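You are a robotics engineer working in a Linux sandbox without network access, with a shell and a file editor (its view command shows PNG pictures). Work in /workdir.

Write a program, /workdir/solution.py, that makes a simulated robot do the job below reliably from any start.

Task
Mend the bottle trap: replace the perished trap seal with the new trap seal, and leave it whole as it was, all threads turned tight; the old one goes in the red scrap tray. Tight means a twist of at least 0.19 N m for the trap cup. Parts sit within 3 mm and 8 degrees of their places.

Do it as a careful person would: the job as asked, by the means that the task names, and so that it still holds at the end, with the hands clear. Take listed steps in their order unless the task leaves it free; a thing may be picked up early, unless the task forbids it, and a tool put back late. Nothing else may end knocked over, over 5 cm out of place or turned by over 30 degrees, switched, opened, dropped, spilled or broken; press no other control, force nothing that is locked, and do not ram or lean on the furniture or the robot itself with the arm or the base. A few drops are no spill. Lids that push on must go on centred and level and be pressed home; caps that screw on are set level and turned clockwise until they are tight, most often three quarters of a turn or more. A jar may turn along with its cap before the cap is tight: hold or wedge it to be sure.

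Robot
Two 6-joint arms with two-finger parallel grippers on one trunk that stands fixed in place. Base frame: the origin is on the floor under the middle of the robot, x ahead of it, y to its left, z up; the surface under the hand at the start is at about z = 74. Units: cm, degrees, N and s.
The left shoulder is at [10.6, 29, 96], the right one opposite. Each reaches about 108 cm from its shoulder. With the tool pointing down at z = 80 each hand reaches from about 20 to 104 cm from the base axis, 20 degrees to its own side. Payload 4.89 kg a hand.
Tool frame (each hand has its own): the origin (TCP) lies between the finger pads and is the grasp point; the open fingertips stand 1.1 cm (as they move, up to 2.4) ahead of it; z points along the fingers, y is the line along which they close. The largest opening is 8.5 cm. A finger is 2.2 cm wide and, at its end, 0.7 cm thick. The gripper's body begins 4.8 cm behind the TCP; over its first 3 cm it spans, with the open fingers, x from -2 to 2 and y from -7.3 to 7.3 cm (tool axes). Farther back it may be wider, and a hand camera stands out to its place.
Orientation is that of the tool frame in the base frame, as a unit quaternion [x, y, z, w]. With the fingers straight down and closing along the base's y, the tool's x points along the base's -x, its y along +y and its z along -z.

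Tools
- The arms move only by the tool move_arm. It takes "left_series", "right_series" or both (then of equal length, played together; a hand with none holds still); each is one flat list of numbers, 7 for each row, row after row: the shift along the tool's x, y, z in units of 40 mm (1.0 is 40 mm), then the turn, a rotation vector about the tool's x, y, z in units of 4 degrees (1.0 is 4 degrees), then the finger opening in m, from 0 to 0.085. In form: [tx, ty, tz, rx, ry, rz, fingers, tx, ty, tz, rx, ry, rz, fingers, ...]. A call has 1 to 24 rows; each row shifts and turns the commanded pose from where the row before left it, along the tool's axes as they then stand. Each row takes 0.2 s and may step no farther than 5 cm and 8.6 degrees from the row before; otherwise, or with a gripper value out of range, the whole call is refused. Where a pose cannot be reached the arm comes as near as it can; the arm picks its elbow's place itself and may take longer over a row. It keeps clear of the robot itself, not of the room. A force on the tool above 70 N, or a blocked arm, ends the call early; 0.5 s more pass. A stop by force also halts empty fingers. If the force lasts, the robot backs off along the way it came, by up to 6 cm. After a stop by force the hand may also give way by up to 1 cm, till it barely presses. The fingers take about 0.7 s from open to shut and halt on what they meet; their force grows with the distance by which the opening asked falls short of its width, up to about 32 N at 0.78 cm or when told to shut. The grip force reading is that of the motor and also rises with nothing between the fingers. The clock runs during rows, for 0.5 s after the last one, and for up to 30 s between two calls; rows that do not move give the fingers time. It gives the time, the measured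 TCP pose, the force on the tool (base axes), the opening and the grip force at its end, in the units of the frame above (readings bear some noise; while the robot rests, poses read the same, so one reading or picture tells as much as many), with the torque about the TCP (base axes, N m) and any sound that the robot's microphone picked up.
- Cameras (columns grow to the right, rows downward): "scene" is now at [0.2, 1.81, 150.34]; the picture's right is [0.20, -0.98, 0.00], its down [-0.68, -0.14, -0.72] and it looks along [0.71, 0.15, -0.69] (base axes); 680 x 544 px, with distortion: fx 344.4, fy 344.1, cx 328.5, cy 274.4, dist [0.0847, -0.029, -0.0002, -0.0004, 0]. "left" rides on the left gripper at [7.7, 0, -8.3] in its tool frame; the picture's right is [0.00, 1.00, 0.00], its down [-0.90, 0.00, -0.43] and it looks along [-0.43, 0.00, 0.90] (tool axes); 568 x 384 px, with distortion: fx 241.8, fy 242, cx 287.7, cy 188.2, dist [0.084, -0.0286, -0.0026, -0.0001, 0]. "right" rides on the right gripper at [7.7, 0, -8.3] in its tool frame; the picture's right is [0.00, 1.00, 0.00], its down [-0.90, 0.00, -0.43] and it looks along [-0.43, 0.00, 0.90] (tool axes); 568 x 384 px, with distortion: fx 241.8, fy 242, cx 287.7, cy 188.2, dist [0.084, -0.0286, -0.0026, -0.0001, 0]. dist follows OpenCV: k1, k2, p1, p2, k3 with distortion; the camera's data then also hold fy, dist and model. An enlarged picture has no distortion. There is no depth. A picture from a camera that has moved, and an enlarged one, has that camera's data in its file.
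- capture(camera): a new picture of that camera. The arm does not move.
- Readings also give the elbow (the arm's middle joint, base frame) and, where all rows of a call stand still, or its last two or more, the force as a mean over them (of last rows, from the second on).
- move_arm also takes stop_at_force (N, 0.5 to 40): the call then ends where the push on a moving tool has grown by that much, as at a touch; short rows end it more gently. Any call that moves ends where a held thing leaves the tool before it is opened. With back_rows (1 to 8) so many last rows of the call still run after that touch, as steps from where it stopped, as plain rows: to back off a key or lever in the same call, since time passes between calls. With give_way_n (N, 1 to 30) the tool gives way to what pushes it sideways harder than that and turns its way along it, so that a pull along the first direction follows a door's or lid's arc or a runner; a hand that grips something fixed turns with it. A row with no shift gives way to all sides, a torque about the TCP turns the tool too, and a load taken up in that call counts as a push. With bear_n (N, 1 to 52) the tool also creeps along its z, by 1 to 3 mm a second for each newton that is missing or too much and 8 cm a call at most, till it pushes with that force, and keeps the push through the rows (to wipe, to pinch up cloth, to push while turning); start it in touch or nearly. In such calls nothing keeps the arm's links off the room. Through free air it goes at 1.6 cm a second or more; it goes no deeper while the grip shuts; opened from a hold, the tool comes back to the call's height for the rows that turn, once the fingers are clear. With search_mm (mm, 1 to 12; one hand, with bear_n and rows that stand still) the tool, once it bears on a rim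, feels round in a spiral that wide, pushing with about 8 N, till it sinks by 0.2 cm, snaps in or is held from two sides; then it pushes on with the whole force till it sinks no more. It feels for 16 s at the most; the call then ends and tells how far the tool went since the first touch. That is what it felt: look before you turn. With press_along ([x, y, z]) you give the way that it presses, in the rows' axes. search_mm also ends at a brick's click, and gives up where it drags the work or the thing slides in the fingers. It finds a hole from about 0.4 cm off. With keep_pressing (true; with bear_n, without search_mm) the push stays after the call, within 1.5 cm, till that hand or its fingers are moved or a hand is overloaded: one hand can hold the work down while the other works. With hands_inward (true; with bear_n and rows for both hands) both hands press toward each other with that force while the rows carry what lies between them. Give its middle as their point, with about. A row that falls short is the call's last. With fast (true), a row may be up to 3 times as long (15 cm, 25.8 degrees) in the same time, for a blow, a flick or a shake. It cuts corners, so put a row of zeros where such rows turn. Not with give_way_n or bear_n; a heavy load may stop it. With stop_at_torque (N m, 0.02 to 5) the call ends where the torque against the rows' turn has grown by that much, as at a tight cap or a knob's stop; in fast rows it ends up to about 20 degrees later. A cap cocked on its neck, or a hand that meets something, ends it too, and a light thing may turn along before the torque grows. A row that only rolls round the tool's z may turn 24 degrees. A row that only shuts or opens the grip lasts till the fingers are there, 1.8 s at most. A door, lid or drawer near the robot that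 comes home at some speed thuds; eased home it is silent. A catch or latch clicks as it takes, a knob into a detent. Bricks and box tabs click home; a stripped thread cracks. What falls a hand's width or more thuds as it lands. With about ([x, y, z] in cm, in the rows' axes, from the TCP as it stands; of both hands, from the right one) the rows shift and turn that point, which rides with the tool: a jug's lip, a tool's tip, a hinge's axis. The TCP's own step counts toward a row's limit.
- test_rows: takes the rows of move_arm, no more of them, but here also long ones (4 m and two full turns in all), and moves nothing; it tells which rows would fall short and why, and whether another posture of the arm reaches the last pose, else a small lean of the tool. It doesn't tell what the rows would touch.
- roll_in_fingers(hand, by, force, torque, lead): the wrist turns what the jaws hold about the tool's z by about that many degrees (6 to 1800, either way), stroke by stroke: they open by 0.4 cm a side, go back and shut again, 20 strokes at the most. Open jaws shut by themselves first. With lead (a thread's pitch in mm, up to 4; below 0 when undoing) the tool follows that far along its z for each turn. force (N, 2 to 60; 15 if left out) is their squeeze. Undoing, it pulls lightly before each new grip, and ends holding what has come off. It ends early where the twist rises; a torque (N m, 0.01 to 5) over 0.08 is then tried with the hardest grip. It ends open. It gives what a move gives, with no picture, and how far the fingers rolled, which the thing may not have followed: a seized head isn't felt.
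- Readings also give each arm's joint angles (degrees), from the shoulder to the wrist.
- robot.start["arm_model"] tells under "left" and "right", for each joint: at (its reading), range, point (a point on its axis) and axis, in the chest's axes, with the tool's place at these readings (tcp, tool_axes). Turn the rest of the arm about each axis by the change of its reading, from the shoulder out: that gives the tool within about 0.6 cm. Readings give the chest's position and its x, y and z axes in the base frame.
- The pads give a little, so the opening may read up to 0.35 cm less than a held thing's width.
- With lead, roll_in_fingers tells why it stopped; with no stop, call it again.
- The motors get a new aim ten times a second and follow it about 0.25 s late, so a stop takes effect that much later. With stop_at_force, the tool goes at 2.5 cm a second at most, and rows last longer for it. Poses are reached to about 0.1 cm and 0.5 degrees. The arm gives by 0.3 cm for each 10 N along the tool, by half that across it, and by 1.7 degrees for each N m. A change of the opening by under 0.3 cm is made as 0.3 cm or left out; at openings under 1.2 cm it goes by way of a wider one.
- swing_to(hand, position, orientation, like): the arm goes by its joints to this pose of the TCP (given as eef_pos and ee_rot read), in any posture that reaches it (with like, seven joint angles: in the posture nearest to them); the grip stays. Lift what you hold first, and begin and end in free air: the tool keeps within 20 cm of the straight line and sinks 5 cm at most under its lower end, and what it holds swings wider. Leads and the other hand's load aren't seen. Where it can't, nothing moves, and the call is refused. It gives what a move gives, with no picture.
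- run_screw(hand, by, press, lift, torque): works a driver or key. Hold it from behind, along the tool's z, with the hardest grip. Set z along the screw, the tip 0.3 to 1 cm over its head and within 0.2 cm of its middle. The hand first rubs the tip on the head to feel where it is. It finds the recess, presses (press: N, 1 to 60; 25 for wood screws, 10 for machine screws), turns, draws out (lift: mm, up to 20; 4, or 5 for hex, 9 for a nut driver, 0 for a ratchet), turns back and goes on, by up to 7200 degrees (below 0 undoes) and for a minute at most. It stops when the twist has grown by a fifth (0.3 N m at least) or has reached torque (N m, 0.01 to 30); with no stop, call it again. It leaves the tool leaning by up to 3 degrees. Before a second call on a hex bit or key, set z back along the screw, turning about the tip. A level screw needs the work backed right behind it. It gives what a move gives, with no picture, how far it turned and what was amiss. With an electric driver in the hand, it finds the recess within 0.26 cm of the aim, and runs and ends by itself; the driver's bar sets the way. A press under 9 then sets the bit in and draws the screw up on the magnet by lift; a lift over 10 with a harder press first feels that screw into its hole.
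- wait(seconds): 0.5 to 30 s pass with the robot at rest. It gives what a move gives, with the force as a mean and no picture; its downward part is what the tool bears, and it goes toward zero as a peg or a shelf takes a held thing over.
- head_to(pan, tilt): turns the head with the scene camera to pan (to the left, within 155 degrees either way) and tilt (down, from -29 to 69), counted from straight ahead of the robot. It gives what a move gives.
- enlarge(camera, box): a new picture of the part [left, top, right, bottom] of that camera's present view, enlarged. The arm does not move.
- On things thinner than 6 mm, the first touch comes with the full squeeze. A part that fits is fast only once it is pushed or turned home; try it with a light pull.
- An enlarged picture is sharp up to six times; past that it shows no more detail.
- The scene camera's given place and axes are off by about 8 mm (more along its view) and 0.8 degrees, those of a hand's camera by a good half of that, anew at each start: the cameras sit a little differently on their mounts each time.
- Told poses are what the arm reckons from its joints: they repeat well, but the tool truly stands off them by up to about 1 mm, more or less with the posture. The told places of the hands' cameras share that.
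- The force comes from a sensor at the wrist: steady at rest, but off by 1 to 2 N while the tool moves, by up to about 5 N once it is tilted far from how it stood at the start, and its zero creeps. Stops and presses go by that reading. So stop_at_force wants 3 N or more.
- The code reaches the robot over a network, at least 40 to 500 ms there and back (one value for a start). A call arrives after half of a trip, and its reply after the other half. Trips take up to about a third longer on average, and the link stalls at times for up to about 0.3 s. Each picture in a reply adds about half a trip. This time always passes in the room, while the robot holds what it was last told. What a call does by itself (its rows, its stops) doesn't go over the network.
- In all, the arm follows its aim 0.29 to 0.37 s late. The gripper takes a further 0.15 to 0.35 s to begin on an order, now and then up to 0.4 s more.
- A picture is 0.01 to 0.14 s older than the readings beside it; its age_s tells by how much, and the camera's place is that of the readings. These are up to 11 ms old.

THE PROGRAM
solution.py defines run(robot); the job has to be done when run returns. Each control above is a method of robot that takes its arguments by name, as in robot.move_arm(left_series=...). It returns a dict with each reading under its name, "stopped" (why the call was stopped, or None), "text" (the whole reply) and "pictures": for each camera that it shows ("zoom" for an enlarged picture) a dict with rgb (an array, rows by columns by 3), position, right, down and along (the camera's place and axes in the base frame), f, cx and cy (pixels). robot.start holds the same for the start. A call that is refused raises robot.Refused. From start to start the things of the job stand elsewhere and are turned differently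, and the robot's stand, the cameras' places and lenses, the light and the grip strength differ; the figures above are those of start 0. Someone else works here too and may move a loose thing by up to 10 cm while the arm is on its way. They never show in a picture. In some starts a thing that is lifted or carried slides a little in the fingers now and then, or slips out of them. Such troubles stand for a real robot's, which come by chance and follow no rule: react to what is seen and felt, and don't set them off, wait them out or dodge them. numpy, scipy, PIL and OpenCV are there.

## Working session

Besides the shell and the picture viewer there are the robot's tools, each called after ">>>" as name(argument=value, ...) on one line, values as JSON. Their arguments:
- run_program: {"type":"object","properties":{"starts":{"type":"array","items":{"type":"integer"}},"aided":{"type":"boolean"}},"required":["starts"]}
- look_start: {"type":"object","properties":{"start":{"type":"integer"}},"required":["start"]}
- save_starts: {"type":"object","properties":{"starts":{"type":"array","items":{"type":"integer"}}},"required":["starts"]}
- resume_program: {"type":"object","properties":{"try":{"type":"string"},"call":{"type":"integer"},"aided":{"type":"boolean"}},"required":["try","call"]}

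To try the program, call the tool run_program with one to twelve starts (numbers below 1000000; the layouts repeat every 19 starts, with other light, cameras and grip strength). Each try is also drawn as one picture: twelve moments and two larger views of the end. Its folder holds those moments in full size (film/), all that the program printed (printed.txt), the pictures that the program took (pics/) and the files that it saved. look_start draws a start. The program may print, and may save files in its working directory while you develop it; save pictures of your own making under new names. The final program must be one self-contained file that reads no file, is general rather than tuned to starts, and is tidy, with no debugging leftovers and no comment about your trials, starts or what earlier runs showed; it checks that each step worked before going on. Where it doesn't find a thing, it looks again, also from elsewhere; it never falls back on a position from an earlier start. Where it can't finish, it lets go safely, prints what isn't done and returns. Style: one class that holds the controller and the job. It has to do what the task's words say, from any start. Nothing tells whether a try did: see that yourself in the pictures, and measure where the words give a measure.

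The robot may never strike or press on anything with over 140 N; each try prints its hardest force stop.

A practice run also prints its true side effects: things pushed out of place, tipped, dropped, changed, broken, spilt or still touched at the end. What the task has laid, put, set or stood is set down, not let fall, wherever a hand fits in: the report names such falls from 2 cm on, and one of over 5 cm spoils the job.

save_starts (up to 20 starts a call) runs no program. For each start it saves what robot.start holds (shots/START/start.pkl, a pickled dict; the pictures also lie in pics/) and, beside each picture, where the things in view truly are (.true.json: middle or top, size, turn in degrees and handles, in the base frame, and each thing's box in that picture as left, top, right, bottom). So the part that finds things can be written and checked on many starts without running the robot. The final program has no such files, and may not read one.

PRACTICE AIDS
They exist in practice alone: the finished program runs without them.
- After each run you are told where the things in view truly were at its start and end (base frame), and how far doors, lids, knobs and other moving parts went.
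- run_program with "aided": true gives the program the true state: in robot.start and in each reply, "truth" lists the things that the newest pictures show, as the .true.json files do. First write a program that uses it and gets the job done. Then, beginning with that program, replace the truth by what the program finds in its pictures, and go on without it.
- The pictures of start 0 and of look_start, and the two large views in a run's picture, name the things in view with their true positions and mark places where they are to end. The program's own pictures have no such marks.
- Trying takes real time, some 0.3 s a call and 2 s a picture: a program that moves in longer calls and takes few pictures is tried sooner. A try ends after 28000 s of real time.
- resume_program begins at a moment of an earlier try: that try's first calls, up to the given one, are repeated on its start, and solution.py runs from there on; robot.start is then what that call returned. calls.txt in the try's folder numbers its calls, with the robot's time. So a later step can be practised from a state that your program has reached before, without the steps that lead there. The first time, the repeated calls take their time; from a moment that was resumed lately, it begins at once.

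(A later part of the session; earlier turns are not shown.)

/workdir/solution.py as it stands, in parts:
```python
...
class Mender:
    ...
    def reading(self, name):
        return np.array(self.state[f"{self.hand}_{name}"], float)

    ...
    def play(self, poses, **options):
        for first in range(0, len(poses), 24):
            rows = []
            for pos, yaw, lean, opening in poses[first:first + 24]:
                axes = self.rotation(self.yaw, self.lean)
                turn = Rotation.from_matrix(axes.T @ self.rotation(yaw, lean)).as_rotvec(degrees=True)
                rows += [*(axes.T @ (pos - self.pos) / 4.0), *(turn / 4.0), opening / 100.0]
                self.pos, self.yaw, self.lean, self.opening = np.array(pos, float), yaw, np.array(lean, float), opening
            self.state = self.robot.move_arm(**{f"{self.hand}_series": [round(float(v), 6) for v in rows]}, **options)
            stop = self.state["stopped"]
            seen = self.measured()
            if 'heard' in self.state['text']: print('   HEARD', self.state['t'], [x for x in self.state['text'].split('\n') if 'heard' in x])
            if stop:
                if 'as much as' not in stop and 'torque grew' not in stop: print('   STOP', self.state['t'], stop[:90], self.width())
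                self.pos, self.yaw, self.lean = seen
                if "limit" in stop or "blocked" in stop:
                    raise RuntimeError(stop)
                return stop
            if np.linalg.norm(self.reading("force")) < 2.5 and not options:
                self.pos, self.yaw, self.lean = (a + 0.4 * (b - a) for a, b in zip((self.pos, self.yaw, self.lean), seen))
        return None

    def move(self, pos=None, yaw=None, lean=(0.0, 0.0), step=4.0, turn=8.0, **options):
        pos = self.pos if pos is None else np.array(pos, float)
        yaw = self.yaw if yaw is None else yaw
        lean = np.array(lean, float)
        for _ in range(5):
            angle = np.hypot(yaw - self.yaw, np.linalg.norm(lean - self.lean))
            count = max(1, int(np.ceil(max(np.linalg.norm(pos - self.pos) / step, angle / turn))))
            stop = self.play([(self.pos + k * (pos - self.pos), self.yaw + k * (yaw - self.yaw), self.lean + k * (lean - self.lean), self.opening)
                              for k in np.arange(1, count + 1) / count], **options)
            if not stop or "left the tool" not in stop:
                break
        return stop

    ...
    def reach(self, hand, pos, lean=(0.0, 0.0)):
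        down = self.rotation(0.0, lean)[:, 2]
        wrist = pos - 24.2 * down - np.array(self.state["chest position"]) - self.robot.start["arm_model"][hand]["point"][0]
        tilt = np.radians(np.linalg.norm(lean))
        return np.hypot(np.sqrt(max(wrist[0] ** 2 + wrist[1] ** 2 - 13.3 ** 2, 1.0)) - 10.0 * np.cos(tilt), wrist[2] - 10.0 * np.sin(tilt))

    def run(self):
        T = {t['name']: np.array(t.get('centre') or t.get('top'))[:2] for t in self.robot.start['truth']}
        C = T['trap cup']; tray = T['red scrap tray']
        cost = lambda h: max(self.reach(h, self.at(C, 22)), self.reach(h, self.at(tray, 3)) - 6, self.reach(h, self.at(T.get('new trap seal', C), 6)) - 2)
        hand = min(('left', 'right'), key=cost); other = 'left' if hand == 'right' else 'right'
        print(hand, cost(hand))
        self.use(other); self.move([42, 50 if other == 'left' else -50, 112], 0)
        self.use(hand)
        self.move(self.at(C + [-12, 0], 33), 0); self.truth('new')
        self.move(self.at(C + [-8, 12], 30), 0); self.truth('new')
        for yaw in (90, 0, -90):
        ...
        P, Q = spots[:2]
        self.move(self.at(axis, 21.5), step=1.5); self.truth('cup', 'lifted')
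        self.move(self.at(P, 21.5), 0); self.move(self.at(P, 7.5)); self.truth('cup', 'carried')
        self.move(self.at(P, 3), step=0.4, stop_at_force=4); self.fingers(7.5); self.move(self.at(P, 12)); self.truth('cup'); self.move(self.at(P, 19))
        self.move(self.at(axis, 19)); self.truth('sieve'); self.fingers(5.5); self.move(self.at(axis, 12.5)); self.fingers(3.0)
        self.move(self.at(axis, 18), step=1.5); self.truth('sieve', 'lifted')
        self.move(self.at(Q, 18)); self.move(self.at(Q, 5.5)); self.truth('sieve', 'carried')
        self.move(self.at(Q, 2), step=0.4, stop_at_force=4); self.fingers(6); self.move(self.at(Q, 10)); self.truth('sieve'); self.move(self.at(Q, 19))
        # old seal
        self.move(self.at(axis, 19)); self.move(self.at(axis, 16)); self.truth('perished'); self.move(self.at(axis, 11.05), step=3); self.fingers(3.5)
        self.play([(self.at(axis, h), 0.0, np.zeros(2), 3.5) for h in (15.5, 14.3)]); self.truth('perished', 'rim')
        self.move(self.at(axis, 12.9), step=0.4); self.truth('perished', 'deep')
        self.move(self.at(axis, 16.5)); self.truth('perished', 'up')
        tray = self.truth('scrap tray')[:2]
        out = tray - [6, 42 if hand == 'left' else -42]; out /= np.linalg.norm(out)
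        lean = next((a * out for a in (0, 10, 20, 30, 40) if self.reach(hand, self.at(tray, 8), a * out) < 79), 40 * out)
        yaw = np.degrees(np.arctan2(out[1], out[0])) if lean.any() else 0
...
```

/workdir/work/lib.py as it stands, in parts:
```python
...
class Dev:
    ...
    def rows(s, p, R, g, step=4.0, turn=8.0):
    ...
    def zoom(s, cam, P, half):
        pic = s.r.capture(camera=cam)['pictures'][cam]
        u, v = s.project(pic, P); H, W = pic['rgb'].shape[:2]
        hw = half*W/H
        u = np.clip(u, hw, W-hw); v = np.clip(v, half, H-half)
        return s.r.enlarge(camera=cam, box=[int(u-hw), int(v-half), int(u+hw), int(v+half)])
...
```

View /workdir/work/t.png

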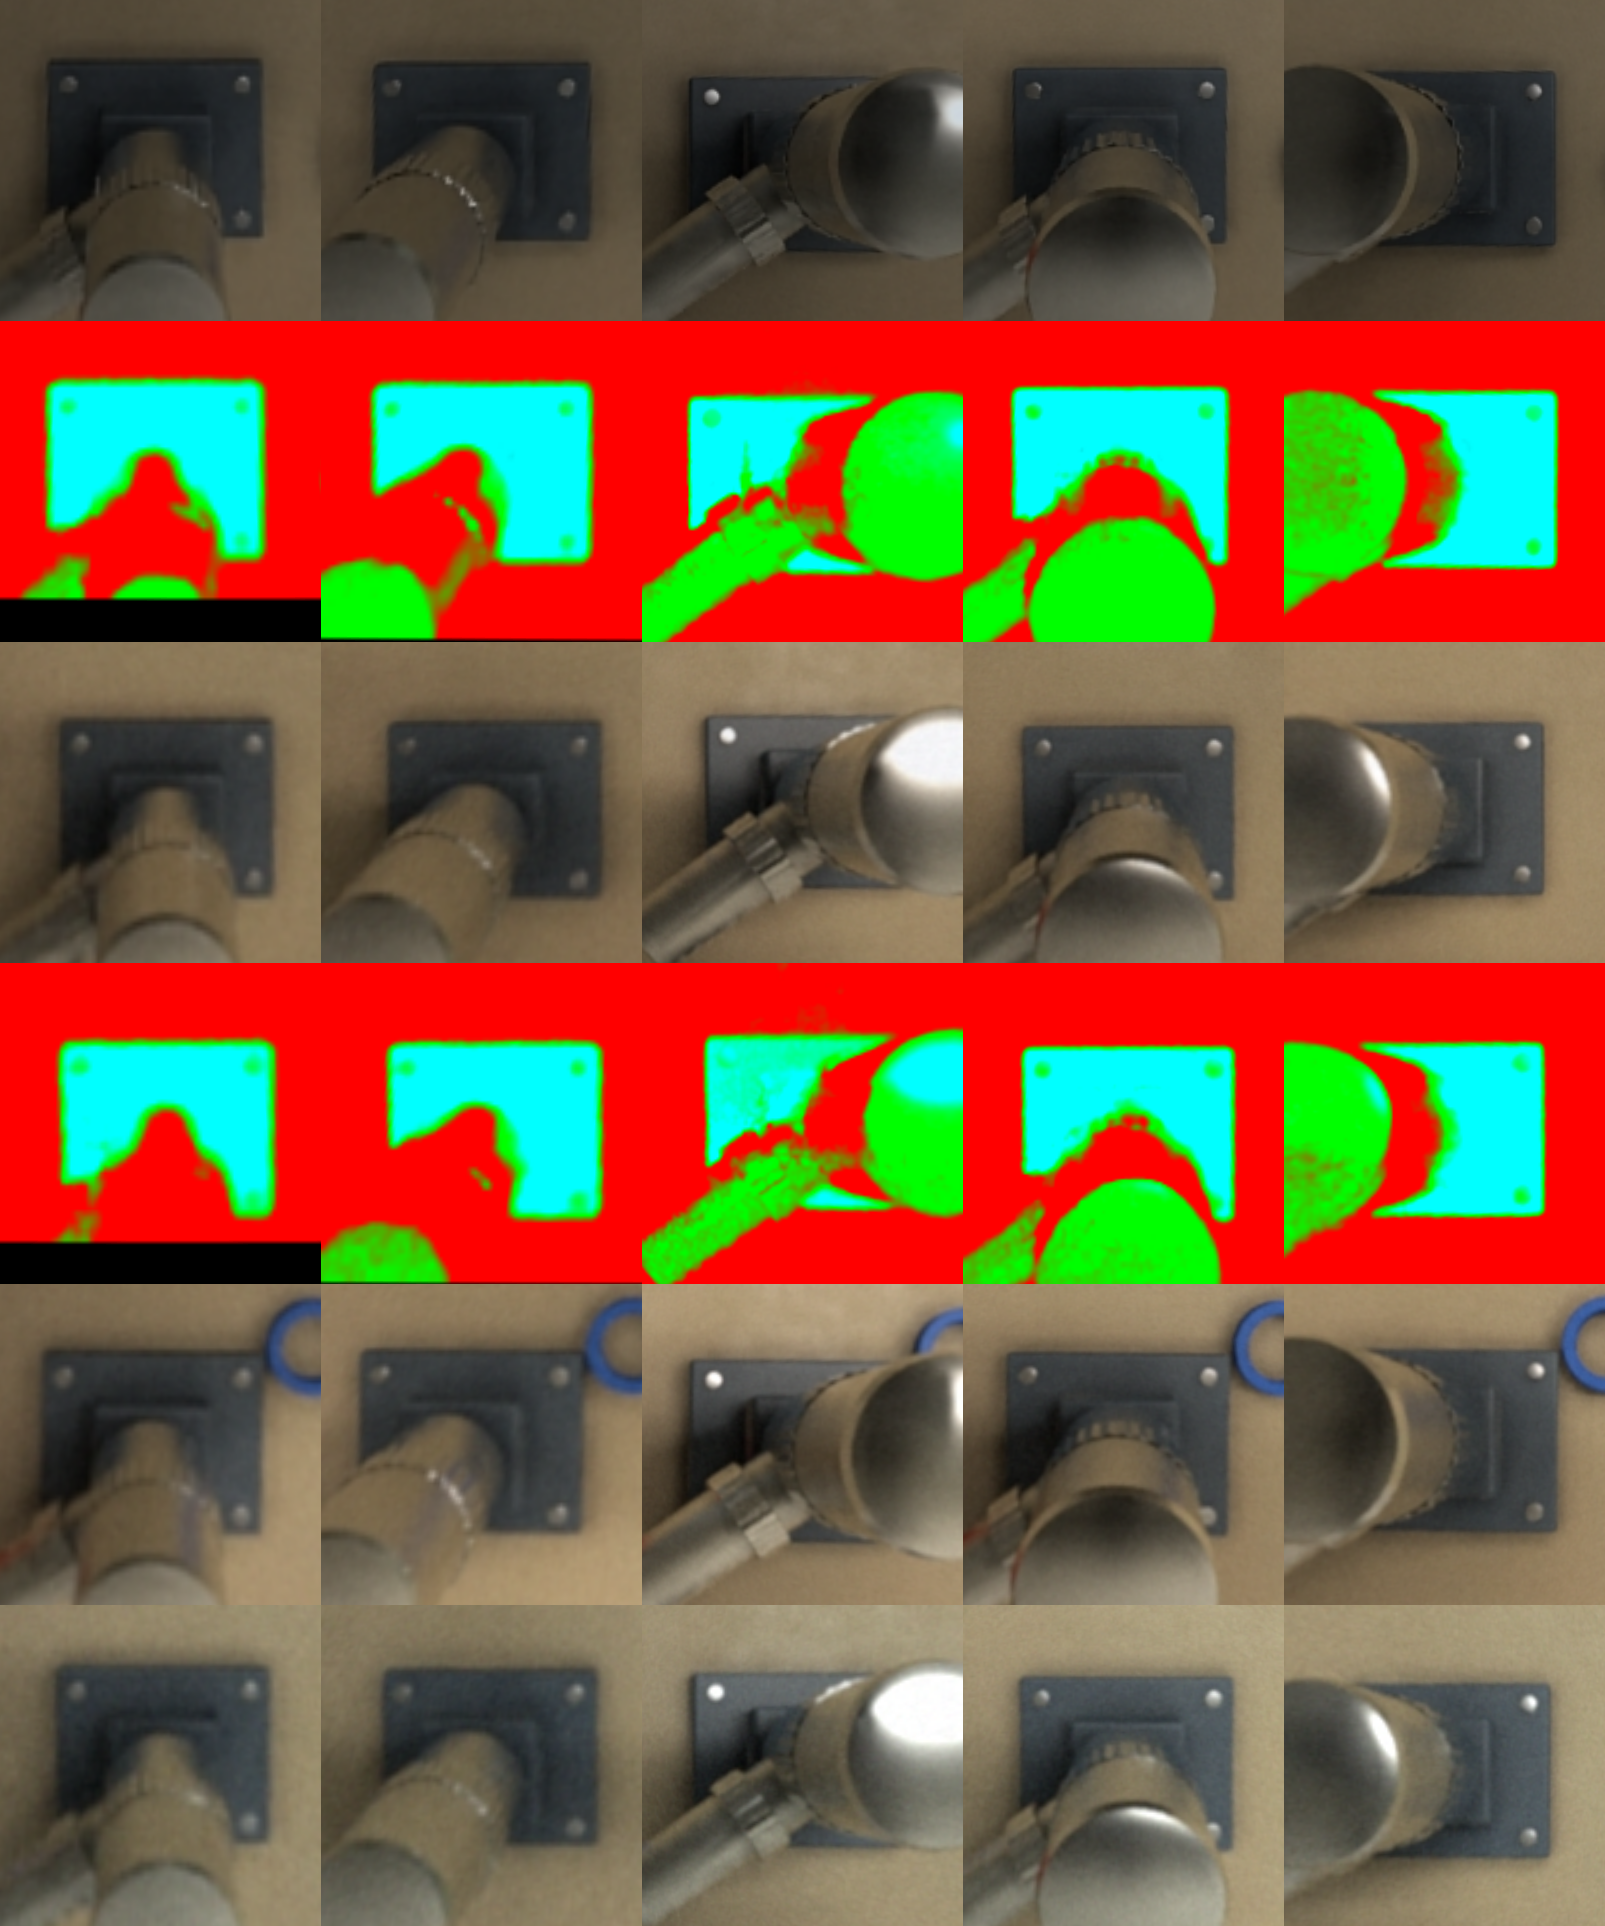

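```bash
cd /workdir/work; cat > main.py <<'EOF'
"""Mends the bottle trap: cup and sieve off, old seal into the scrap tray, new seal on, sieve and cup back."""

from types import SimpleNamespace

import cv2
import numpy as np
from scipy.spatial.transform import Rotation


class Mender:
    """Controller and job. Lengths are in cm and angles in degrees; heights count from the table.

    The tool's attitude is a yaw about the vertical (0: camera on the robot's side) and a pitch about
    the line along which the fingers close (0: straight down).
    """

    REACH = 79.0        # of the stretched arm, from its shoulder joint to its wrist
    LOOK = 20.0         # height of the tool for close looks and for moves with an empty hand
    TIPS = 2.43         # how far nearly shut fingertips stand ahead of the tool's origin
    TUBE_TOP = 11.8     # the trap's bare tube
    CUP_TOP = 14.03     # the cup, screwed home
    PITCH = 0.3         # of the cup's thread
    TIGHT = 0.3         # N m, the twist that the cup is given

    def __init__(self, robot):
        self.robot, self.state = robot, robot.start
        self.hand, self.held, self.rows = None, None, []
        self.table, self.top = 74.0, self.CUP_TOP
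        self.tint, self.bias = {}, np.zeros(2)
        self.axis, self.trap, self.clutter = None, [], np.zeros((0, 3))
        turns = range(0, 180, 10)
        ring = [(self.ring, 0.6, None)]
        seal = dict(radius=2.35, height=0.8, grip=2.88, aside=1.83, opening=3.0, widths=(0.5, 1.6), carry=16.5)
        self.cup = self.part("cup", "grey", [(self.disc(2.6), 6.6, None)] + [(self.block(3.3, 1.9, a), 4.8, a) for a in turns],
                             radius=2.85, height=6.6, grip=4.2, aside=0.0, opening=8.5, widths=(5.0, 6.0), carry=21.5, seat=15.0)
        self.sieve = self.part("sieve", "grey", [(self.disc(2.15), 3.0, None)] + [(self.block(2.1, 2.0, a), 2.5, a) for a in turns],
                               radius=2.35, height=3.9, grip=2.9, aside=0.0, opening=7.0, widths=(3.6, 5.0), carry=18.0, seat=13.5)
        self.new_seal = self.part("new seal", "blue", ring, **seal)
        self.old_seal = self.part("old seal", "dark", ring, **seal)
        self.tray = self.part("scrap tray", "red", [(self.block(6.5, 5.0, a), 1.8, a) for a in turns], height=2.5)

    @staticmethod
    def part(name, colour, forms, **sizes):
        """A loose thing. Each form is an outline seen from above, its height and its turn (None if round)."""
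        return SimpleNamespace(name=name, colour=colour, forms=forms, place=None, turn=None, **sizes)

    # ---------------------------------------------------------------- the arm

    def use(self, hand):
        self.hand = hand
        self.pos, self.rot = self.reading("eef_pos"), Rotation.from_quat(self.reading("ee_rot"))
        self.yaw, self.pitch, self.opening = 0.0, 0.0, min(self.width(), 8.5)
        self.resync(1.0)

    def reading(self, name):
        return np.array(self.state[f"{self.hand}_{name}"], float)

    def width(self):
        return float(self.reading("width"))

    def height(self):
        return self.reading("eef_pos")[2] - self.table

    def at(self, xy, height):
        return np.array([xy[0], xy[1], self.table + height])

    @staticmethod
    def attitude(yaw, pitch=0.0):
        return Rotation.from_euler("yz", [180.0 - pitch, yaw], degrees=True)

    @staticmethod
    def toward(angle):
        return np.array([np.cos(np.radians(angle)), np.sin(np.radians(angle))])

    def shoulder(self, hand):
        return np.array(self.robot.start["chest position"]) + self.robot.start["arm_model"][hand]["point"][0]

    def heading(self, xy):
        """The yaw in the middle of the wrist's range at a place."""
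        out = np.array(xy[:2]) - self.shoulder(self.hand)[:2]
        offset = np.arcsin(13.3 / max(np.linalg.norm(out), 14.0))
        return np.degrees(np.arctan2(out[1], out[0]) + (offset if self.hand == "left" else -offset))

    def stretch(self, pos, yaw=0.0, pitch=0.0, hand=None):
        """How far the arm has to stretch for a pose."""
        wrist = pos - 24.2 * self.attitude(yaw, pitch).as_matrix()[:, 2] - self.shoulder(hand or self.hand)
        level = np.sqrt(max(wrist[0] ** 2 + wrist[1] ** 2 - 13.3 ** 2, 1.0))
        tilt = np.radians(abs(pitch))
        return np.hypot(level - 10.0 * np.cos(tilt), wrist[2] - 10.0 * np.sin(tilt))

    def in_reach(self, pos):
        """The position itself, or else the nearest one toward the shoulder that the upright tool can take."""
        home = np.append(self.shoulder(self.hand)[:2], pos[2])
        while self.stretch(pos) > self.REACH:
            pos = pos + 0.01 * (home - pos)
        return pos

    def resync(self, share):
        """Moves the tracked command by a share of the way to the measured pose."""
        self.pos = self.pos + share * (self.reading("eef_pos") - self.pos)
        error = (self.rot.inv() * Rotation.from_quat(self.reading("ee_rot"))).as_rotvec()
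        self.rot = self.rot * Rotation.from_rotvec(share * error)
        _, side, down = self.rot.as_matrix().T
        heading = self.heading(self.pos)
        yaw = heading + (np.degrees(np.arctan2(-side[0], side[1])) - heading + 180.0) % 360.0 - 180.0
        pitch = np.degrees(np.arctan2(down[:2] @ self.toward(yaw), -down[2]))
        self.yaw = yaw if abs(yaw - self.yaw) > 0.7 else self.yaw
        self.pitch = pitch if abs(pitch - self.pitch) > 2.5 else self.pitch

    def aim(self, pos, yaw=None, pitch=None, step=4.0, turn=7.0):
        """Adds the rows of a straight move to those waiting to be played."""
        start = np.array([*self.pos, self.yaw, self.pitch])
        end = np.array([*pos, self.yaw if yaw is None else yaw, self.pitch if pitch is None else pitch])
        count = int(np.ceil(max(np.linalg.norm((end - start)[:3]) / step, np.linalg.norm((end - start)[3:]) / turn, 1.0)))
        for pose in np.linspace(start, end, count + 1)[1:]:
            rot = self.attitude(*pose[3:])
            shift, twist = self.rot.inv().apply(pose[:3] - self.pos), (self.rot.inv() * rot).as_rotvec(degrees=True)
            self.rows.append([*shift / 4.0, *twist / 4.0, self.opening / 100.0])
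            self.pos, self.rot, self.yaw, self.pitch = pose[:3], rot, *pose[3:]

    def play(self, **options):
        """Plays the waiting rows and tells why they were stopped, if they were."""
        rows, self.rows = self.rows, []
        for first in range(0, len(rows), 24):
            series = [round(float(value), 6) for row in rows[first:first + 24] for value in row]
            self.state = self.robot.move_arm(**{f"{self.hand}_series": series}, **options)
            if self.state["stopped"]:
                break
        stop = self.state["stopped"]
        astray = np.linalg.norm(self.reading("eef_pos") - self.pos) > 1.5 and "bear_n" not in options
        if stop or astray or "bear_n" in options:
            self.resync(1.0)
        elif not options and np.linalg.norm(self.reading("force")) < 2.5:
            self.resync(0.4)
        if (stop and ("limit" in stop or "blocked" in stop)) or (astray and not stop):
            raise RuntimeError(f"the arm did not get where it was sent ({stop or 'out of reach'})")
        return stop

    def move(self, pos, yaw=None, pitch=None, step=4.0, **options):
        """A straight move. It goes on if a held thing shifts or slips, and tells of any other stop."""
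        for _ in range(4):
            self.aim(pos, yaw, pitch, step)
            stop = self.play(**options)
            if not stop or "left the tool" not in stop:
                break
        return stop

    def roll(self, pos, yaw, rise=0.0, turn=20.0, **options):
        """Turns the upright tool on the spot, rising as it turns."""
        self.aim(pos)
        self.aim(pos + [0.0, 0.0, rise], yaw, turn=turn)
        return self.play(**options)

    def fingers(self, opening):
        self.opening = opening
        self.rows.append([0.0] * 6 + [opening / 100.0])
        self.play()
        return self.width()

    def search(self):
        """Lets the held part feel its way onto the trap."""
        self.rows.append([0.0] * 6 + [self.opening / 100.0])
        self.play(bear_n=5, search_mm=6)

    def holds(self):
        """Whether the part that was taken is still between the fingers."""
        if self.held and self.opening == 0.0 and self.width() < self.held.widths[0]:
            print(f"The {self.held.name} slipped from the fingers.")
            self.held = None
        return self.held is not None

    def travel(self, pos, yaw, pitch=0.0, height=LOOK):
        """Rises, crosses over and comes down to a pose. Tells False, and stays high, if the load is lost."""
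        loaded = self.held is not None
        for _ in range(4):
            for level in (height, 26.0, 32.0):
                start, end = (self.at(p, max(level, p[2] - self.table)) for p in (self.pos, pos))
                way = np.linspace([*start, self.yaw, self.pitch], [*end, yaw, pitch], 7)
                if min(self.clearance(self.clutter, p[:3], p[3], p[4], self.opening) for p in way) > 1.0:
                    break
            else:
                start, end = (self.at(p, max(height, p[2] - self.table)) for p in (self.pos, pos))
            if np.linalg.norm((pos - self.pos)[:2]) > 1.0 or abs(yaw - self.yaw) + abs(pitch - self.pitch) > 5.0:
                self.aim(start if self.pitch else self.in_reach(start), step=2.0 if loaded else 4.0)
                self.aim(self.pos)
                self.aim(end if pitch else self.in_reach(end), yaw, pitch)
                self.aim(self.pos)
            self.aim(pos, yaw, pitch)
            stop = self.play()
            if loaded and not self.holds():
                self.move(self.at(self.pos, max(self.height(), min(self.height() + 10.0, self.LOOK))))
                return False
            if not stop:
                return True
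        raise RuntimeError(f"the arm was stopped again and again ({stop})")

    # ---------------------------------------------------------------- the pictures

    @staticmethod
    def disc(radius):
        return lambda x, y: np.hypot(x, y) - radius

    @staticmethod
    def ring(x, y):
        return np.abs(np.hypot(x, y) - 2.03) - 0.35

    def block(self, half_length, half_width, turn):
        c, s = self.toward(turn)
        return lambda x, y: np.maximum(np.abs(c * x + s * y) - half_length, np.abs(c * y - s * x) - half_width)

    @staticmethod
    def grid(centre, span, cell):
        steps = np.arange(-round(span / cell), round(span / cell) + 1) * cell
        return np.stack(np.meshgrid(centre[0] + steps, centre[1] + steps, indexing="ij"), -1)

    @staticmethod
    def project(view, points):
        local = (points - view["position"]) @ np.array([view["right"], view["down"], view["along"]]).T
        x, y = np.moveaxis(np.clip(local[..., :2] / np.maximum(local[..., 2:], 0.1), -2.0, 2.0), -1, 0)
        k1, k2, p1, p2 = view["dist"][:4]
        r2 = np.minimum(x * x + y * y, 2.5)
        gain = 1.0 + k1 * r2 + k2 * r2 * r2
        return np.stack([view["cx"] + view["f"] * (x * gain + 2.0 * p1 * x * y + p2 * (r2 + 2.0 * x * x)),
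                         view["cy"] + view["fy"] * (y * gain + 2.0 * p2 * x * y + p1 * (r2 + 2.0 * y * y))], -1)

    def overhead(self, view, mask, grid, height, unseen=np.nan):
        """A mask of a picture, laid out on a level grid."""
        points = np.dstack([grid, np.full(grid.shape[:2], self.table + height)])
        return cv2.remap(mask, self.project(view, points).astype(np.float32), None, cv2.INTER_LINEAR, borderValue=unseen)

    def view(self, camera):
        """A picture with soft masks of its colours, which are judged against the table's own."""
        view = dict(self.robot.capture(camera=camera)["pictures"][camera])
        rgb = view["rgb"] if camera == "scene" else view["rgb"][:int(view["cy"] + 0.12 * view["f"])]
        r, g, b = (np.log(c + 6.0) for c in cv2.split(cv2.GaussianBlur(rgb.astype(np.float32), (0, 0), 0.8)))
        cool, red = 0.9 * (b - r), r - g
        if camera not in self.tint:
            self.tint[camera] = [np.nanmedian(self.overhead(view, c, self.grid((62.0, 0.0), 28.0, 1.0), 0.0)) for c in (cool, red)]
        cool, red = cool - self.tint[camera][0], red - self.tint[camera][1]
        dip = cv2.morphologyEx(r, cv2.MORPH_BLACKHAT, cv2.getStructuringElement(cv2.MORPH_ELLIPSE, (21, 21)))

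        def ramp(value, low, high):
            return np.clip((value - low) / (high - low), 0.0, 1.0)

        view["blue"] = ramp(cool, 0.3, 0.6) if camera == "scene" else ramp(cool, 0.52, 0.8)
        view["red"] = ramp(red, 0.3, 0.7)
        view["slate"] = ramp(cool, 0.24, 0.38) - ramp(cool, 0.52, 0.8)
        view["grey"] = ramp(cool, 0.07, 0.19) - ramp(cool, 0.52, 0.8)
        view["dark"] = ramp(dip, 0.15, 0.45) * (1.0 - ramp(cool, 0.2, 0.35))
        view["table"] = 1.0 - ramp(cool, 0.07, 0.19) - view["red"]
        return view

    def match(self, view, inside, outside, forms, centre, span, cell=0.1):
        """For each form, how well and where its outline parts the one mask from the other."""
        band = max(0.4, 2.0 * cell)
        margin = round(9.0 / cell)
        patch, grid = self.grid((0.0, 0.0), margin * cell, cell), self.grid(centre, span + margin * cell, cell)
        maps = {h: [self.overhead(view, mask, grid, h, 0.5) for mask in (inside, outside)] for h in {form[1] for form in forms}}
        found = []
        for outline, height, _ in forms:
            depth = outline(patch[..., 0], patch[..., 1])
            edge = (depth * np.exp(-0.5 * (depth / band) ** 2)).astype(np.float32)
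            kernels = np.maximum(-edge, 0.0), np.maximum(edge, 0.0)
            score = sum(cv2.matchTemplate(m, k / k.sum(), cv2.TM_CCORR) for m, k in zip(maps[height], kernels)) - 1.0
            i, j = np.unravel_index(score.argmax(), score.shape)
            found.append([score[i, j], *grid[i + margin, j + margin]])
        return np.array(found)

    def spot(self, view, part, centre, span, cell=0.1):
        """Matches a part's forms in a picture; things known to be something else don't count for or against it."""
        inside = view[part.colour].copy()
        if part.colour == "grey":
            for body in self.bodies(part):
                hull = cv2.convexHull(self.project(view, body).astype(np.int32))
                cv2.fillConvexPoly(inside, hull, 0.5)
                cv2.polylines(inside, [hull], True, 0.5, 9)
        outside = 1.0 - inside
        if part.colour in ("blue", "dark"):
            outside = np.minimum(outside, 1.0 - view["grey"] + view["slate"])
        return self.match(view, inside, outside, part.forms, centre, span, cell)

    def sight(self, part, guess):
        """Looks down on a place at three turns of the wrist, which cancels the camera's mounting error.

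        If the part is there, its place and turn are noted.
        """
        for _ in range(3):
            pos = self.in_reach(self.at(guess, self.LOOK))
            yaws = self.heading(pos) + np.array([-110.0, 0.0, 110.0])
            yaws = yaws if self.yaw < yaws[1] else yaws[::-1]
            self.travel(pos, np.clip(self.yaw, yaws.min(), yaws.max()))
            found = []
            for yaw in yaws:
                self.roll(pos, yaw)
                found.append(self.spot(self.view(self.hand), part, guess, 11.0))
            form = np.array(found)[..., 0].clip(0.3).sum(0).argmax()
            scores, places = np.array(found)[:, form, 0], np.array(found)[:, form, 1:]
            good = (scores > max(0.4, scores.max() - 0.35)) & (np.linalg.norm(places - places[scores.argmax()], axis=1) < 3.0)
            if not good.any():
                return False
            terms = [np.hstack([np.eye(2), self.attitude(yaw).as_matrix()[:2, :2]]) for yaw in yaws[good]]
            terms.append(np.hstack([np.zeros((2, 2)), 0.15 * np.eye(2)]))
            solved = np.linalg.lstsq(np.vstack(terms), np.append(places[good], 0.15 * self.bias), rcond=None)[0]
            shift, guess = np.linalg.norm(solved[:2] - guess), solved[:2]
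            if shift < 2.5:
                break
        if good.all() and part.forms[form][2] is None:
            self.bias = solved[2:]
        part.place, part.turn = guess, part.forms[form][2]
        return True

    def survey(self, centre, offsets=((-8.0, 12.0), (-8.0, -12.0))):
        """Pictures of the table from high above, all round a place."""
        views = []
        for offset in offsets:
            pos = self.in_reach(self.at(centre + offset, 31.0))
            yaws = self.heading(pos) + np.array([-70.0, 0.0, 70.0])
            yaws = yaws if self.yaw < yaws[1] else yaws[::-1]
            self.travel(pos, yaws[0], height=31.0)
            for yaw in yaws:
                self.roll(pos, yaw)
                views.append(self.view(self.hand))
        return views

    def guesses(self, part, views):
        """The places where a part may be in the pictures of a survey, likeliest first."""
        found = [max(self.spot(view, part, view["position"], 45.0, 0.25), key=lambda match: match[0]) for view in views]
        places = []
        for score, *place in sorted(found, key=lambda match: -match[0]):
            if score > 0.3 and all(np.linalg.norm(place - other) > 5.0 for other in places):
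                places.append(np.array(place))
        return places

    def locate(self, part):
        """Finds a part: where it was last, else round the trap, else farther out."""
        if part.place is not None and self.sight(part, part.place):
            return
        for offsets in (((-8.0, 12.0), (-8.0, -12.0)), ((-24.0, -25.0), (0.0, -32.0), (0.0, 32.0), (-24.0, 25.0))):
            if any(self.sight(part, guess) for guess in self.guesses(part, self.survey(self.axis, offsets))):
                return
        raise RuntimeError(f"the {part.name} is not to be seen")

    # ---------------------------------------------------------------- room for the hand

    def posts(self, centre, radius, heights):
        return np.array([self.at(centre + radius * self.toward(a), h) for a in range(0, 360, 30) for h in heights])

    def frame(self, centre, half_length, half_width, turn, height):
        along, across = self.toward(turn), self.toward(turn + 90.0)
        edge = [(a, b) for a in np.linspace(-1, 1, 11) for b in np.linspace(-1, 1, 11) if max(abs(a), abs(b)) == 1]
        return np.array([self.at(centre + a * half_length * along + b * half_width * across, height) for a, b in edge])

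    def bodies(self, but=None):
        """Points on the surfaces of the trap and of the loose things, one set for each convex body."""
        bodies = self.trap + ([self.posts(self.axis, 1.7 if self.top < 13.0 else 2.4, (9.0, self.top))] if self.trap else [])
        for part in (self.cup, self.sieve, self.new_seal, self.old_seal):
            if part is not but and part is not self.held and part.place is not None:
                bodies.append(self.posts(part.place, part.radius, np.linspace(0.0, part.height, 3)))
        return bodies

    def obstacles(self, but=None):
        rim = [] if self.tray.place is None else [self.frame(self.tray.place, 6.5, 5.0, self.tray.turn, self.tray.height)]
        return np.vstack([self.clutter, *rim, *self.bodies(but)])

    def clearance(self, points, pos, yaw, pitch, opening):
        """The gap between points and the hand, with the way that it comes by along its own axis."""
        x, y, z = ((points - pos) @ self.attitude(yaw, pitch).as_matrix()).T
        fingers, links = (-1.1, 1.1, opening / 2.0 + 1.0, 2.4), (-2.0, 2.0, min(opening / 2.0 + 3.4, 7.3), -1.4)
        knuckles, body, camera, wrist = (-2.0, 2.0, 7.3, -6.0), (-5.7, 3.8, 3.8, -10.0), (0.0, 9.9, 1.8, -8.3), (-7.0, 7.0, 7.0, -18.0)
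        low, high, half, front = np.array([fingers, links, knuckles, body, camera, wrist]).T[..., None]
        gaps = np.array([np.maximum(low - x, x - high), np.abs(y) - half, z - front])
        return (np.linalg.norm(gaps.clip(0.0), axis=0) + gaps.max(0).clip(None, 0.0)).min(initial=99.0)

    def plan(self, place, height, opening, aside=0.0, yaws=None, pitches=(0.0, 15.0, -15.0, 30.0, -30.0, 42.0), but=None):
        """The pose at a place that leaves the hand room and is in reach, upright and little turned if it can be."""
        points, heading, best = self.obstacles(but), self.heading(place), (-np.inf, None)
        points = points[np.linalg.norm(points[:, :2] - place, axis=1) < 35.0]
        for yaw in heading + np.arange(-135.0, 136.0, 15.0) if yaws is None else yaws:
            for pitch in pitches:
                pos = self.at(place + aside * self.toward(yaw + 90.0), height)
                if aside:
                    pos[:2] -= 1.5 * np.sin(np.radians(pitch)) * self.toward(yaw)
                over = pos - 5.0 * self.attitude(yaw, pitch).as_matrix()[:, 2]
                if abs(yaw - heading) < 150.0 and max(self.stretch(p, yaw, pitch) for p in (pos, over)) < self.REACH:
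                    merit = min(self.clearance(points, pos, yaw, pitch, opening), 2.0) - 0.002 * abs(yaw - self.yaw)
                    merit -= 1.8 + 0.02 * abs(pitch) if pitch else 0.0
                    best = max(best, (merit, (pos, yaw, pitch)), key=lambda option: option[0])
        if best[1] is None:
            raise RuntimeError("a thing lies out of the arm's reach")
        return best[1]

    def free_place(self, part, pitches):
        """A bare place on the table near the trap, and a yaw with room for the hand there at the given pitches."""
        points, best = self.obstacles(part), (-np.inf, None, None)
        for radius in (13.0, 16.0, 20.0, 25.0, 30.0):
            for place in (self.axis + radius * self.toward(angle) for angle in range(0, 360, 20)):
                bare = self.bare[np.linalg.norm(self.floor - place, axis=-1) < 7.0]
                room = np.linalg.norm(points[:, :2] - place, axis=1).min()
                if bare.mean() < 0.9 or room < 5.0 or self.stretch(self.at(place, part.carry)) > self.REACH - 2.0:
                    continue
                near = points[np.linalg.norm(points[:, :2] - place, axis=1) < 35.0]
                for yaw in self.heading(place) + np.arange(-120.0, 121.0, 30.0):
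                    pos = self.at(place, part.grip)
                    if all(self.stretch(pos, yaw, pitch) < self.REACH - 2.0 for pitch in pitches):
                        gap = min(self.clearance(near, pos, yaw, pitch, part.opening) for pitch in pitches)
                        merit = min(gap, 4.0) + 0.5 * min(room, 10.0) - 0.15 * radius - 0.01 * abs(yaw - self.yaw)
                        best = max(best, (merit, place, yaw), key=lambda option: option[0])
        if best[1] is None:
            raise RuntimeError("there is no free place on the table")
        return best[1:]

    # ---------------------------------------------------------------- getting to know the scene

    def choose_hand(self):
        """Finds the trap and the tray from the head, takes the hand that reaches them best and parks the other."""
        plates = [(self.block(4.5, 5.5, a), 0.6, a) for a in range(0, 180, 15)]
        for pan in (None, 0.0, 25.0, -25.0):
            if pan is not None:
                self.park_hand("left")
                self.park_hand("right")
                self.state = self.robot.head_to(pan=pan, tilt=45.0)
            view = self.view("scene")
            found = self.match(view, view["slate"], view["table"], plates, (68.0, 0.0), 45.0, 0.5)
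            if found[:, 0].max() > 0.3:
                break
        else:
            raise RuntimeError("the trap is not to be seen")
        self.axis = found[found[:, 0].argmax(), 1:]
        needs = [(self.axis, 22.0, 0.0)]
        for part, slack, cell in ((self.tray, 6.0, 0.5), (self.new_seal, 2.0, 0.25)):
            score, *place = max(self.spot(view, part, self.axis, 40.0, cell), key=lambda match: match[0])
            if score > 0.25:
                needs.append((place, 5.0, slack))
        hands = sorted(("left", "right"), key=lambda hand: max(self.stretch(self.at(p, h), hand=hand) - s for p, h, s in needs))
        self.park_hand(hands[1])
        self.use(hands[0])

    def park_hand(self, hand):
        self.use(hand)
        self.move(np.array([42.0, 50.0 if hand == "left" else -50.0, self.table + 38.0]), 0.0, 0.0)

    def map_table(self, views):
        """Notes where the table is bare. Whatever else stands on it is taken to rise steeply from its foot."""
        self.floor = self.grid(self.axis, 45.0, 1.0)
        seen = np.array([self.overhead(view, 1.0 - view["grey"], self.floor, 0.0) for view in views])
        self.bare = cv2.medianBlur((seen > 0.7).any(0).astype(np.uint8), 3) > 0
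        self.bare |= np.linalg.norm(self.floor - self.axis, axis=-1) < 9.0
        rise = (3.0 * cv2.distanceTransform((~self.bare).astype(np.uint8), cv2.DIST_L2, 5) - 2.0).clip(0.0, 27.0)
        taken = ~self.bare & np.isfinite(seen).any(0)
        self.clutter = np.column_stack([self.floor[taken], self.table + rise[taken]])

    def model_trap(self, views):
        """Finds how the trap's plate and its side pipe are turned."""
        turns = np.arange(0.0, 360.0, 5.0)
        plates = [(self.block(4.5, 5.5, a), 0.6, a) for a in turns[:36]]
        plate = turns[sum(self.match(v, v["slate"], v["table"], plates, self.axis, 1.5, 0.25)[:, 0] for v in views).argmax()]
        spokes = np.array([[self.axis + r * self.toward(a) for r in np.arange(6.0, 11.0, 0.5)] for a in turns])
        grey = sum(self.overhead(v, v["grey"] - v["slate"], spokes, 6.0, 0.0).mean(1) for v in views)
        pipe = turns[sum(np.roll(grey, k) for k in range(-2, 3)).argmax()]
        section = [(2.1 * c * self.toward(pipe + 90.0), 5.1 + 2.1 * s) for c, s in map(self.toward, range(0, 360, 45))]
        self.trap = [self.frame(self.axis, 4.5, 5.5, plate, 0.8), self.posts(self.axis, 2.9, (1.0, 3.0, 6.0, 9.0)),
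                     np.array([self.at(self.axis + r * self.toward(pipe) + side, h) for r in np.arange(2.5, 12.0) for side, h in section])]

    def find_trap(self):
        """Finds the trap's axis and height by sight and then by touch."""
        self.choose_hand()
        views = self.survey(self.axis)
        lid = self.part("cup", "grey", [(self.disc(2.6), self.CUP_TOP, None)])
        if not self.sight(lid, self.axis):
            raise RuntimeError("the trap's cup is not to be seen")
        self.axis = lid.place
        self.table += self.probe() - self.CUP_TOP
        self.top = self.CUP_TOP
        self.fingers(8.5)
        for yaw in self.heading(self.axis) + np.array([0.0, -90.0]):
            self.roll(self.pos, yaw)
            self.move(self.at(self.axis, self.top - 2.4), step=1.0, stop_at_force=5)
            if not self.cup.widths[0] < self.fingers(0.0) < self.cup.widths[1]:
                raise RuntimeError("the trap's cup is not where it was seen")
            side = self.toward(yaw + 90.0)
            self.axis = self.axis + side * (side @ (self.reading("eef_pos")[:2] - self.axis))
            self.fingers(7.5)
        self.map_table(views)
        self.model_trap(views)
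        for part in (self.tray, self.new_seal):
            for place in self.guesses(part, views)[:1]:
                found = [self.spot(view, part, place, 2.0, 0.25)[:, 0] for view in views]
                part.place, part.turn = place, part.forms[sum(found).argmax()][2]

    def over_trap(self, height, opening, yaw=None):
        heading = self.heading(self.axis)
        yaw = np.clip(self.yaw, heading - 120.0, heading + 120.0) if yaw is None else heading + yaw
        self.travel(self.at(self.axis, max(height, 19.0)), yaw)
        self.fingers(opening)

    def probe(self):
        """Feels how high the trap stands, which tells what is on it."""
        self.over_trap(self.LOOK, 2.0)
        if not self.move(self.at(self.axis, self.TUBE_TOP + self.TIPS - 1.0), step=0.4, stop_at_force=3):
            raise RuntimeError("the trap is not where it was found")
        self.top = self.height() - self.TIPS
        self.move(self.at(self.axis, self.LOOK))
        return self.top

    def press_seal(self, yaw=None):
        """Presses down beside the tube and tells how high above its seat a seal stands, None if there is none."""
        self.over_trap(16.0, 3.7, yaw)
        met = self.move(self.at(self.axis, 11.3), step=0.5, stop_at_force=12)
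        proud = self.height() - 11.9
        self.move(self.at(self.axis, self.LOOK))
        return proud if met and proud > -0.4 else None

    # ---------------------------------------------------------------- handling parts on the table

    def back_out(self, distance):
        """Draws the tool back along its own axis."""
        pos = self.pos - distance * self.attitude(self.yaw, self.pitch).as_matrix()[:, 2]
        self.move(pos if self.pitch else self.in_reach(pos))

    def approach(self, pos, yaw, pitch, clear, carry=LOOK):
        """Travels to a point on the tool's axis that lies clear of a pose."""
        over = pos - clear * self.attitude(yaw, pitch).as_matrix()[:, 2]
        return self.travel(over if pitch else self.in_reach(over), yaw, pitch, carry)

    def grip(self, part, pos, yaw, pitch):
        """Comes in on a part and shuts the fingers; backs out again if they don't get it."""
        self.approach(pos, yaw, pitch, 11.0)
        self.fingers(part.opening)
        if self.move(pos, step=0.6, stop_at_force=4):
            self.back_out(0.3)
        there = np.linalg.norm(self.pos - pos) < 1.3
        if there and part.aside:
            there = self.spot(self.view(self.hand), part, part.place, 1.2)[0, 0] > 0.1
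        if there and part.widths[0] < self.fingers(0.0) < part.widths[1]:
            self.held = part
            return True
        print(f"The {part.name} was not where it had been seen.")
        self.fingers(part.opening)
        self.back_out(max(11.0 - np.linalg.norm(self.pos - pos), 1.0))
        return False

    def lower(self, pos, yaw, pitch):
        """Carries the held part to a pose and lowers it till it touches; tells whether it is still held."""
        if not self.approach(pos, yaw, pitch, 3.5, self.held.carry):
            return False
        self.move(pos + [0.0, 0.0, 1.0], step=0.5, stop_at_force=4) or self.move(pos - [0.0, 0.0, 1.5], step=0.3, stop_at_force=4)
        if self.holds():
            return True
        self.back_out(11.0)
        return False

    def release(self):
        part, self.held = self.held, None
        self.fingers(min(self.width() + (2.0 if self.opening else 1.6), 8.5))
        self.back_out(part.height + 4.0)

    def set_aside(self):
        """Sets the held part down on a free place; tells whether it got there."""
        part = self.held
        place, yaw = self.free_place(part, [self.pitch])
        aside = part.aside if self.opening == 0.0 else 0.0
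        part.place, part.turn = place, None
        if not self.lower(self.at(place + aside * self.toward(yaw + 90.0), part.grip), yaw, self.pitch):
            return False
        self.release()
        return True

    def pick(self, part):
        """Takes a part from the table, the right way up and with the tool upright."""
        for _ in range(10):
            self.locate(part)
            yaws = None if part.turn is None else part.turn + 180.0 * np.arange(-2, 2)
            pos, yaw, pitch = self.plan(part.place, part.grip, part.opening, part.aside, yaws, but=part)
            if not self.grip(part, pos, yaw, pitch):
                continue
            if not pitch:
                return
            self.back_out(8.0)
            if self.holds():
                self.set_aside()
        raise RuntimeError(f"the {part.name} could not be picked up")

    # ---------------------------------------------------------------- the steps of the job

    def unscrew(self):
        """Undoes the cup stroke by stroke till it comes up under a light pull."""
        height, heading = self.top - 2.4, self.heading(self.axis)
        self.over_trap(self.LOOK, 8.5, -110.0)
        self.move(self.at(self.axis, height), step=1.0, stop_at_force=5)
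        for _ in range(10):
            self.roll(self.at(self.axis, height), heading - 110.0)
            if self.fingers(0.0) < self.cup.widths[0]:
                break
            rise = self.PITCH * 220.0 / 360.0
            self.roll(self.at(self.axis, height), heading + 110.0, rise)
            height += rise
            if not self.move(self.at(self.axis, height + 1.0), step=0.3, stop_at_force=6):
                self.held = self.cup
                return
            self.move(self.at(self.axis, height))
            self.fingers(6.8)
        self.fingers(8.5)

    def lift_sieve(self):
        self.over_trap(self.LOOK, 6.0)
        self.move(self.at(self.axis, self.top - 1.0), step=1.0, stop_at_force=5)
        if self.fingers(0.0) > self.sieve.widths[0]:
            self.held = self.sieve
        else:
            self.fingers(6.0)

    def take_off(self, part):
        """Takes the cup or the sieve off the trap and sets it aside."""
        loosen, below = (self.unscrew, self.sieve.seat) if part is self.cup else (self.lift_sieve, self.TUBE_TOP)
        for _ in range(4):
            loosen()
            parked = self.holds() and self.set_aside()
            if self.probe() < below + 0.3:
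                if not parked:
                    self.locate(part)
                return
            part.place = None
        raise RuntimeError(f"the {part.name} does not come off")

    def pull_seal(self, seal, yaw):
        """Draws a seal off the tube. Set down on the tube's rim on the way, it slides deep between the fingers."""
        self.over_trap(self.LOOK, 6.0, yaw)
        self.move(self.at(self.axis, 11.05), step=1.0, stop_at_force=8)
        self.fingers(3.5)
        self.aim(self.at(self.axis, 15.5), step=4.6)
        self.aim(self.at(self.axis, 14.3))
        self.play()
        self.move(self.at(self.axis, 12.9), step=0.4, stop_at_force=25)
        self.move(self.at(self.axis, seal.carry))
        self.held = seal

    def bin_seal(self):
        """Sets the held seal down in the tray; if the tray has gone from under it, it is found anew."""
        for _ in range(3):
            aside = self.old_seal.aside if self.opening == 0.0 else 0.0
            pos, yaw, pitch = self.plan(self.tray.place, 3.1, 5.6, aside)
            if not self.lower(pos, yaw, pitch):
                return
            if self.height() < 4.0 and self.spot(self.view(self.hand), self.tray, self.tray.place, 1.5)[:, 0].max() > 0.2:
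                break
            print("The scrap tray was not where it had been seen.")
            self.back_out(8.0)
            self.locate(self.tray)
        self.old_seal.place = self.tray.place
        self.release()

    def seal_in_tray(self):
        pos, yaw, pitch = self.plan(self.tray.place, 13.0, self.opening)
        self.travel(pos, yaw, pitch, 13.0 if np.linalg.norm((self.pos - pos)[:2]) < 8.0 else self.LOOK)
        view = self.view(self.hand)
        trays = self.spot(view, self.tray, self.tray.place, 10.0)
        form = trays[:, 0].argmax()
        score, *place = self.spot(view, self.old_seal, trays[form, 1:], 7.0)[0]
        return trays[form, 0] > 0.4 and score > 0.4 and self.tray.forms[form][0](*(place - trays[form, 1:])) < -2.0

    def scrap_old_seal(self):
        for attempt in range(5):
            if attempt == 0 or self.press_seal() is not None:
                self.locate(self.tray)
                self.pull_seal(self.old_seal, 90.0 * (attempt % 2))
            else:
                self.pick(self.old_seal)
            self.bin_seal()
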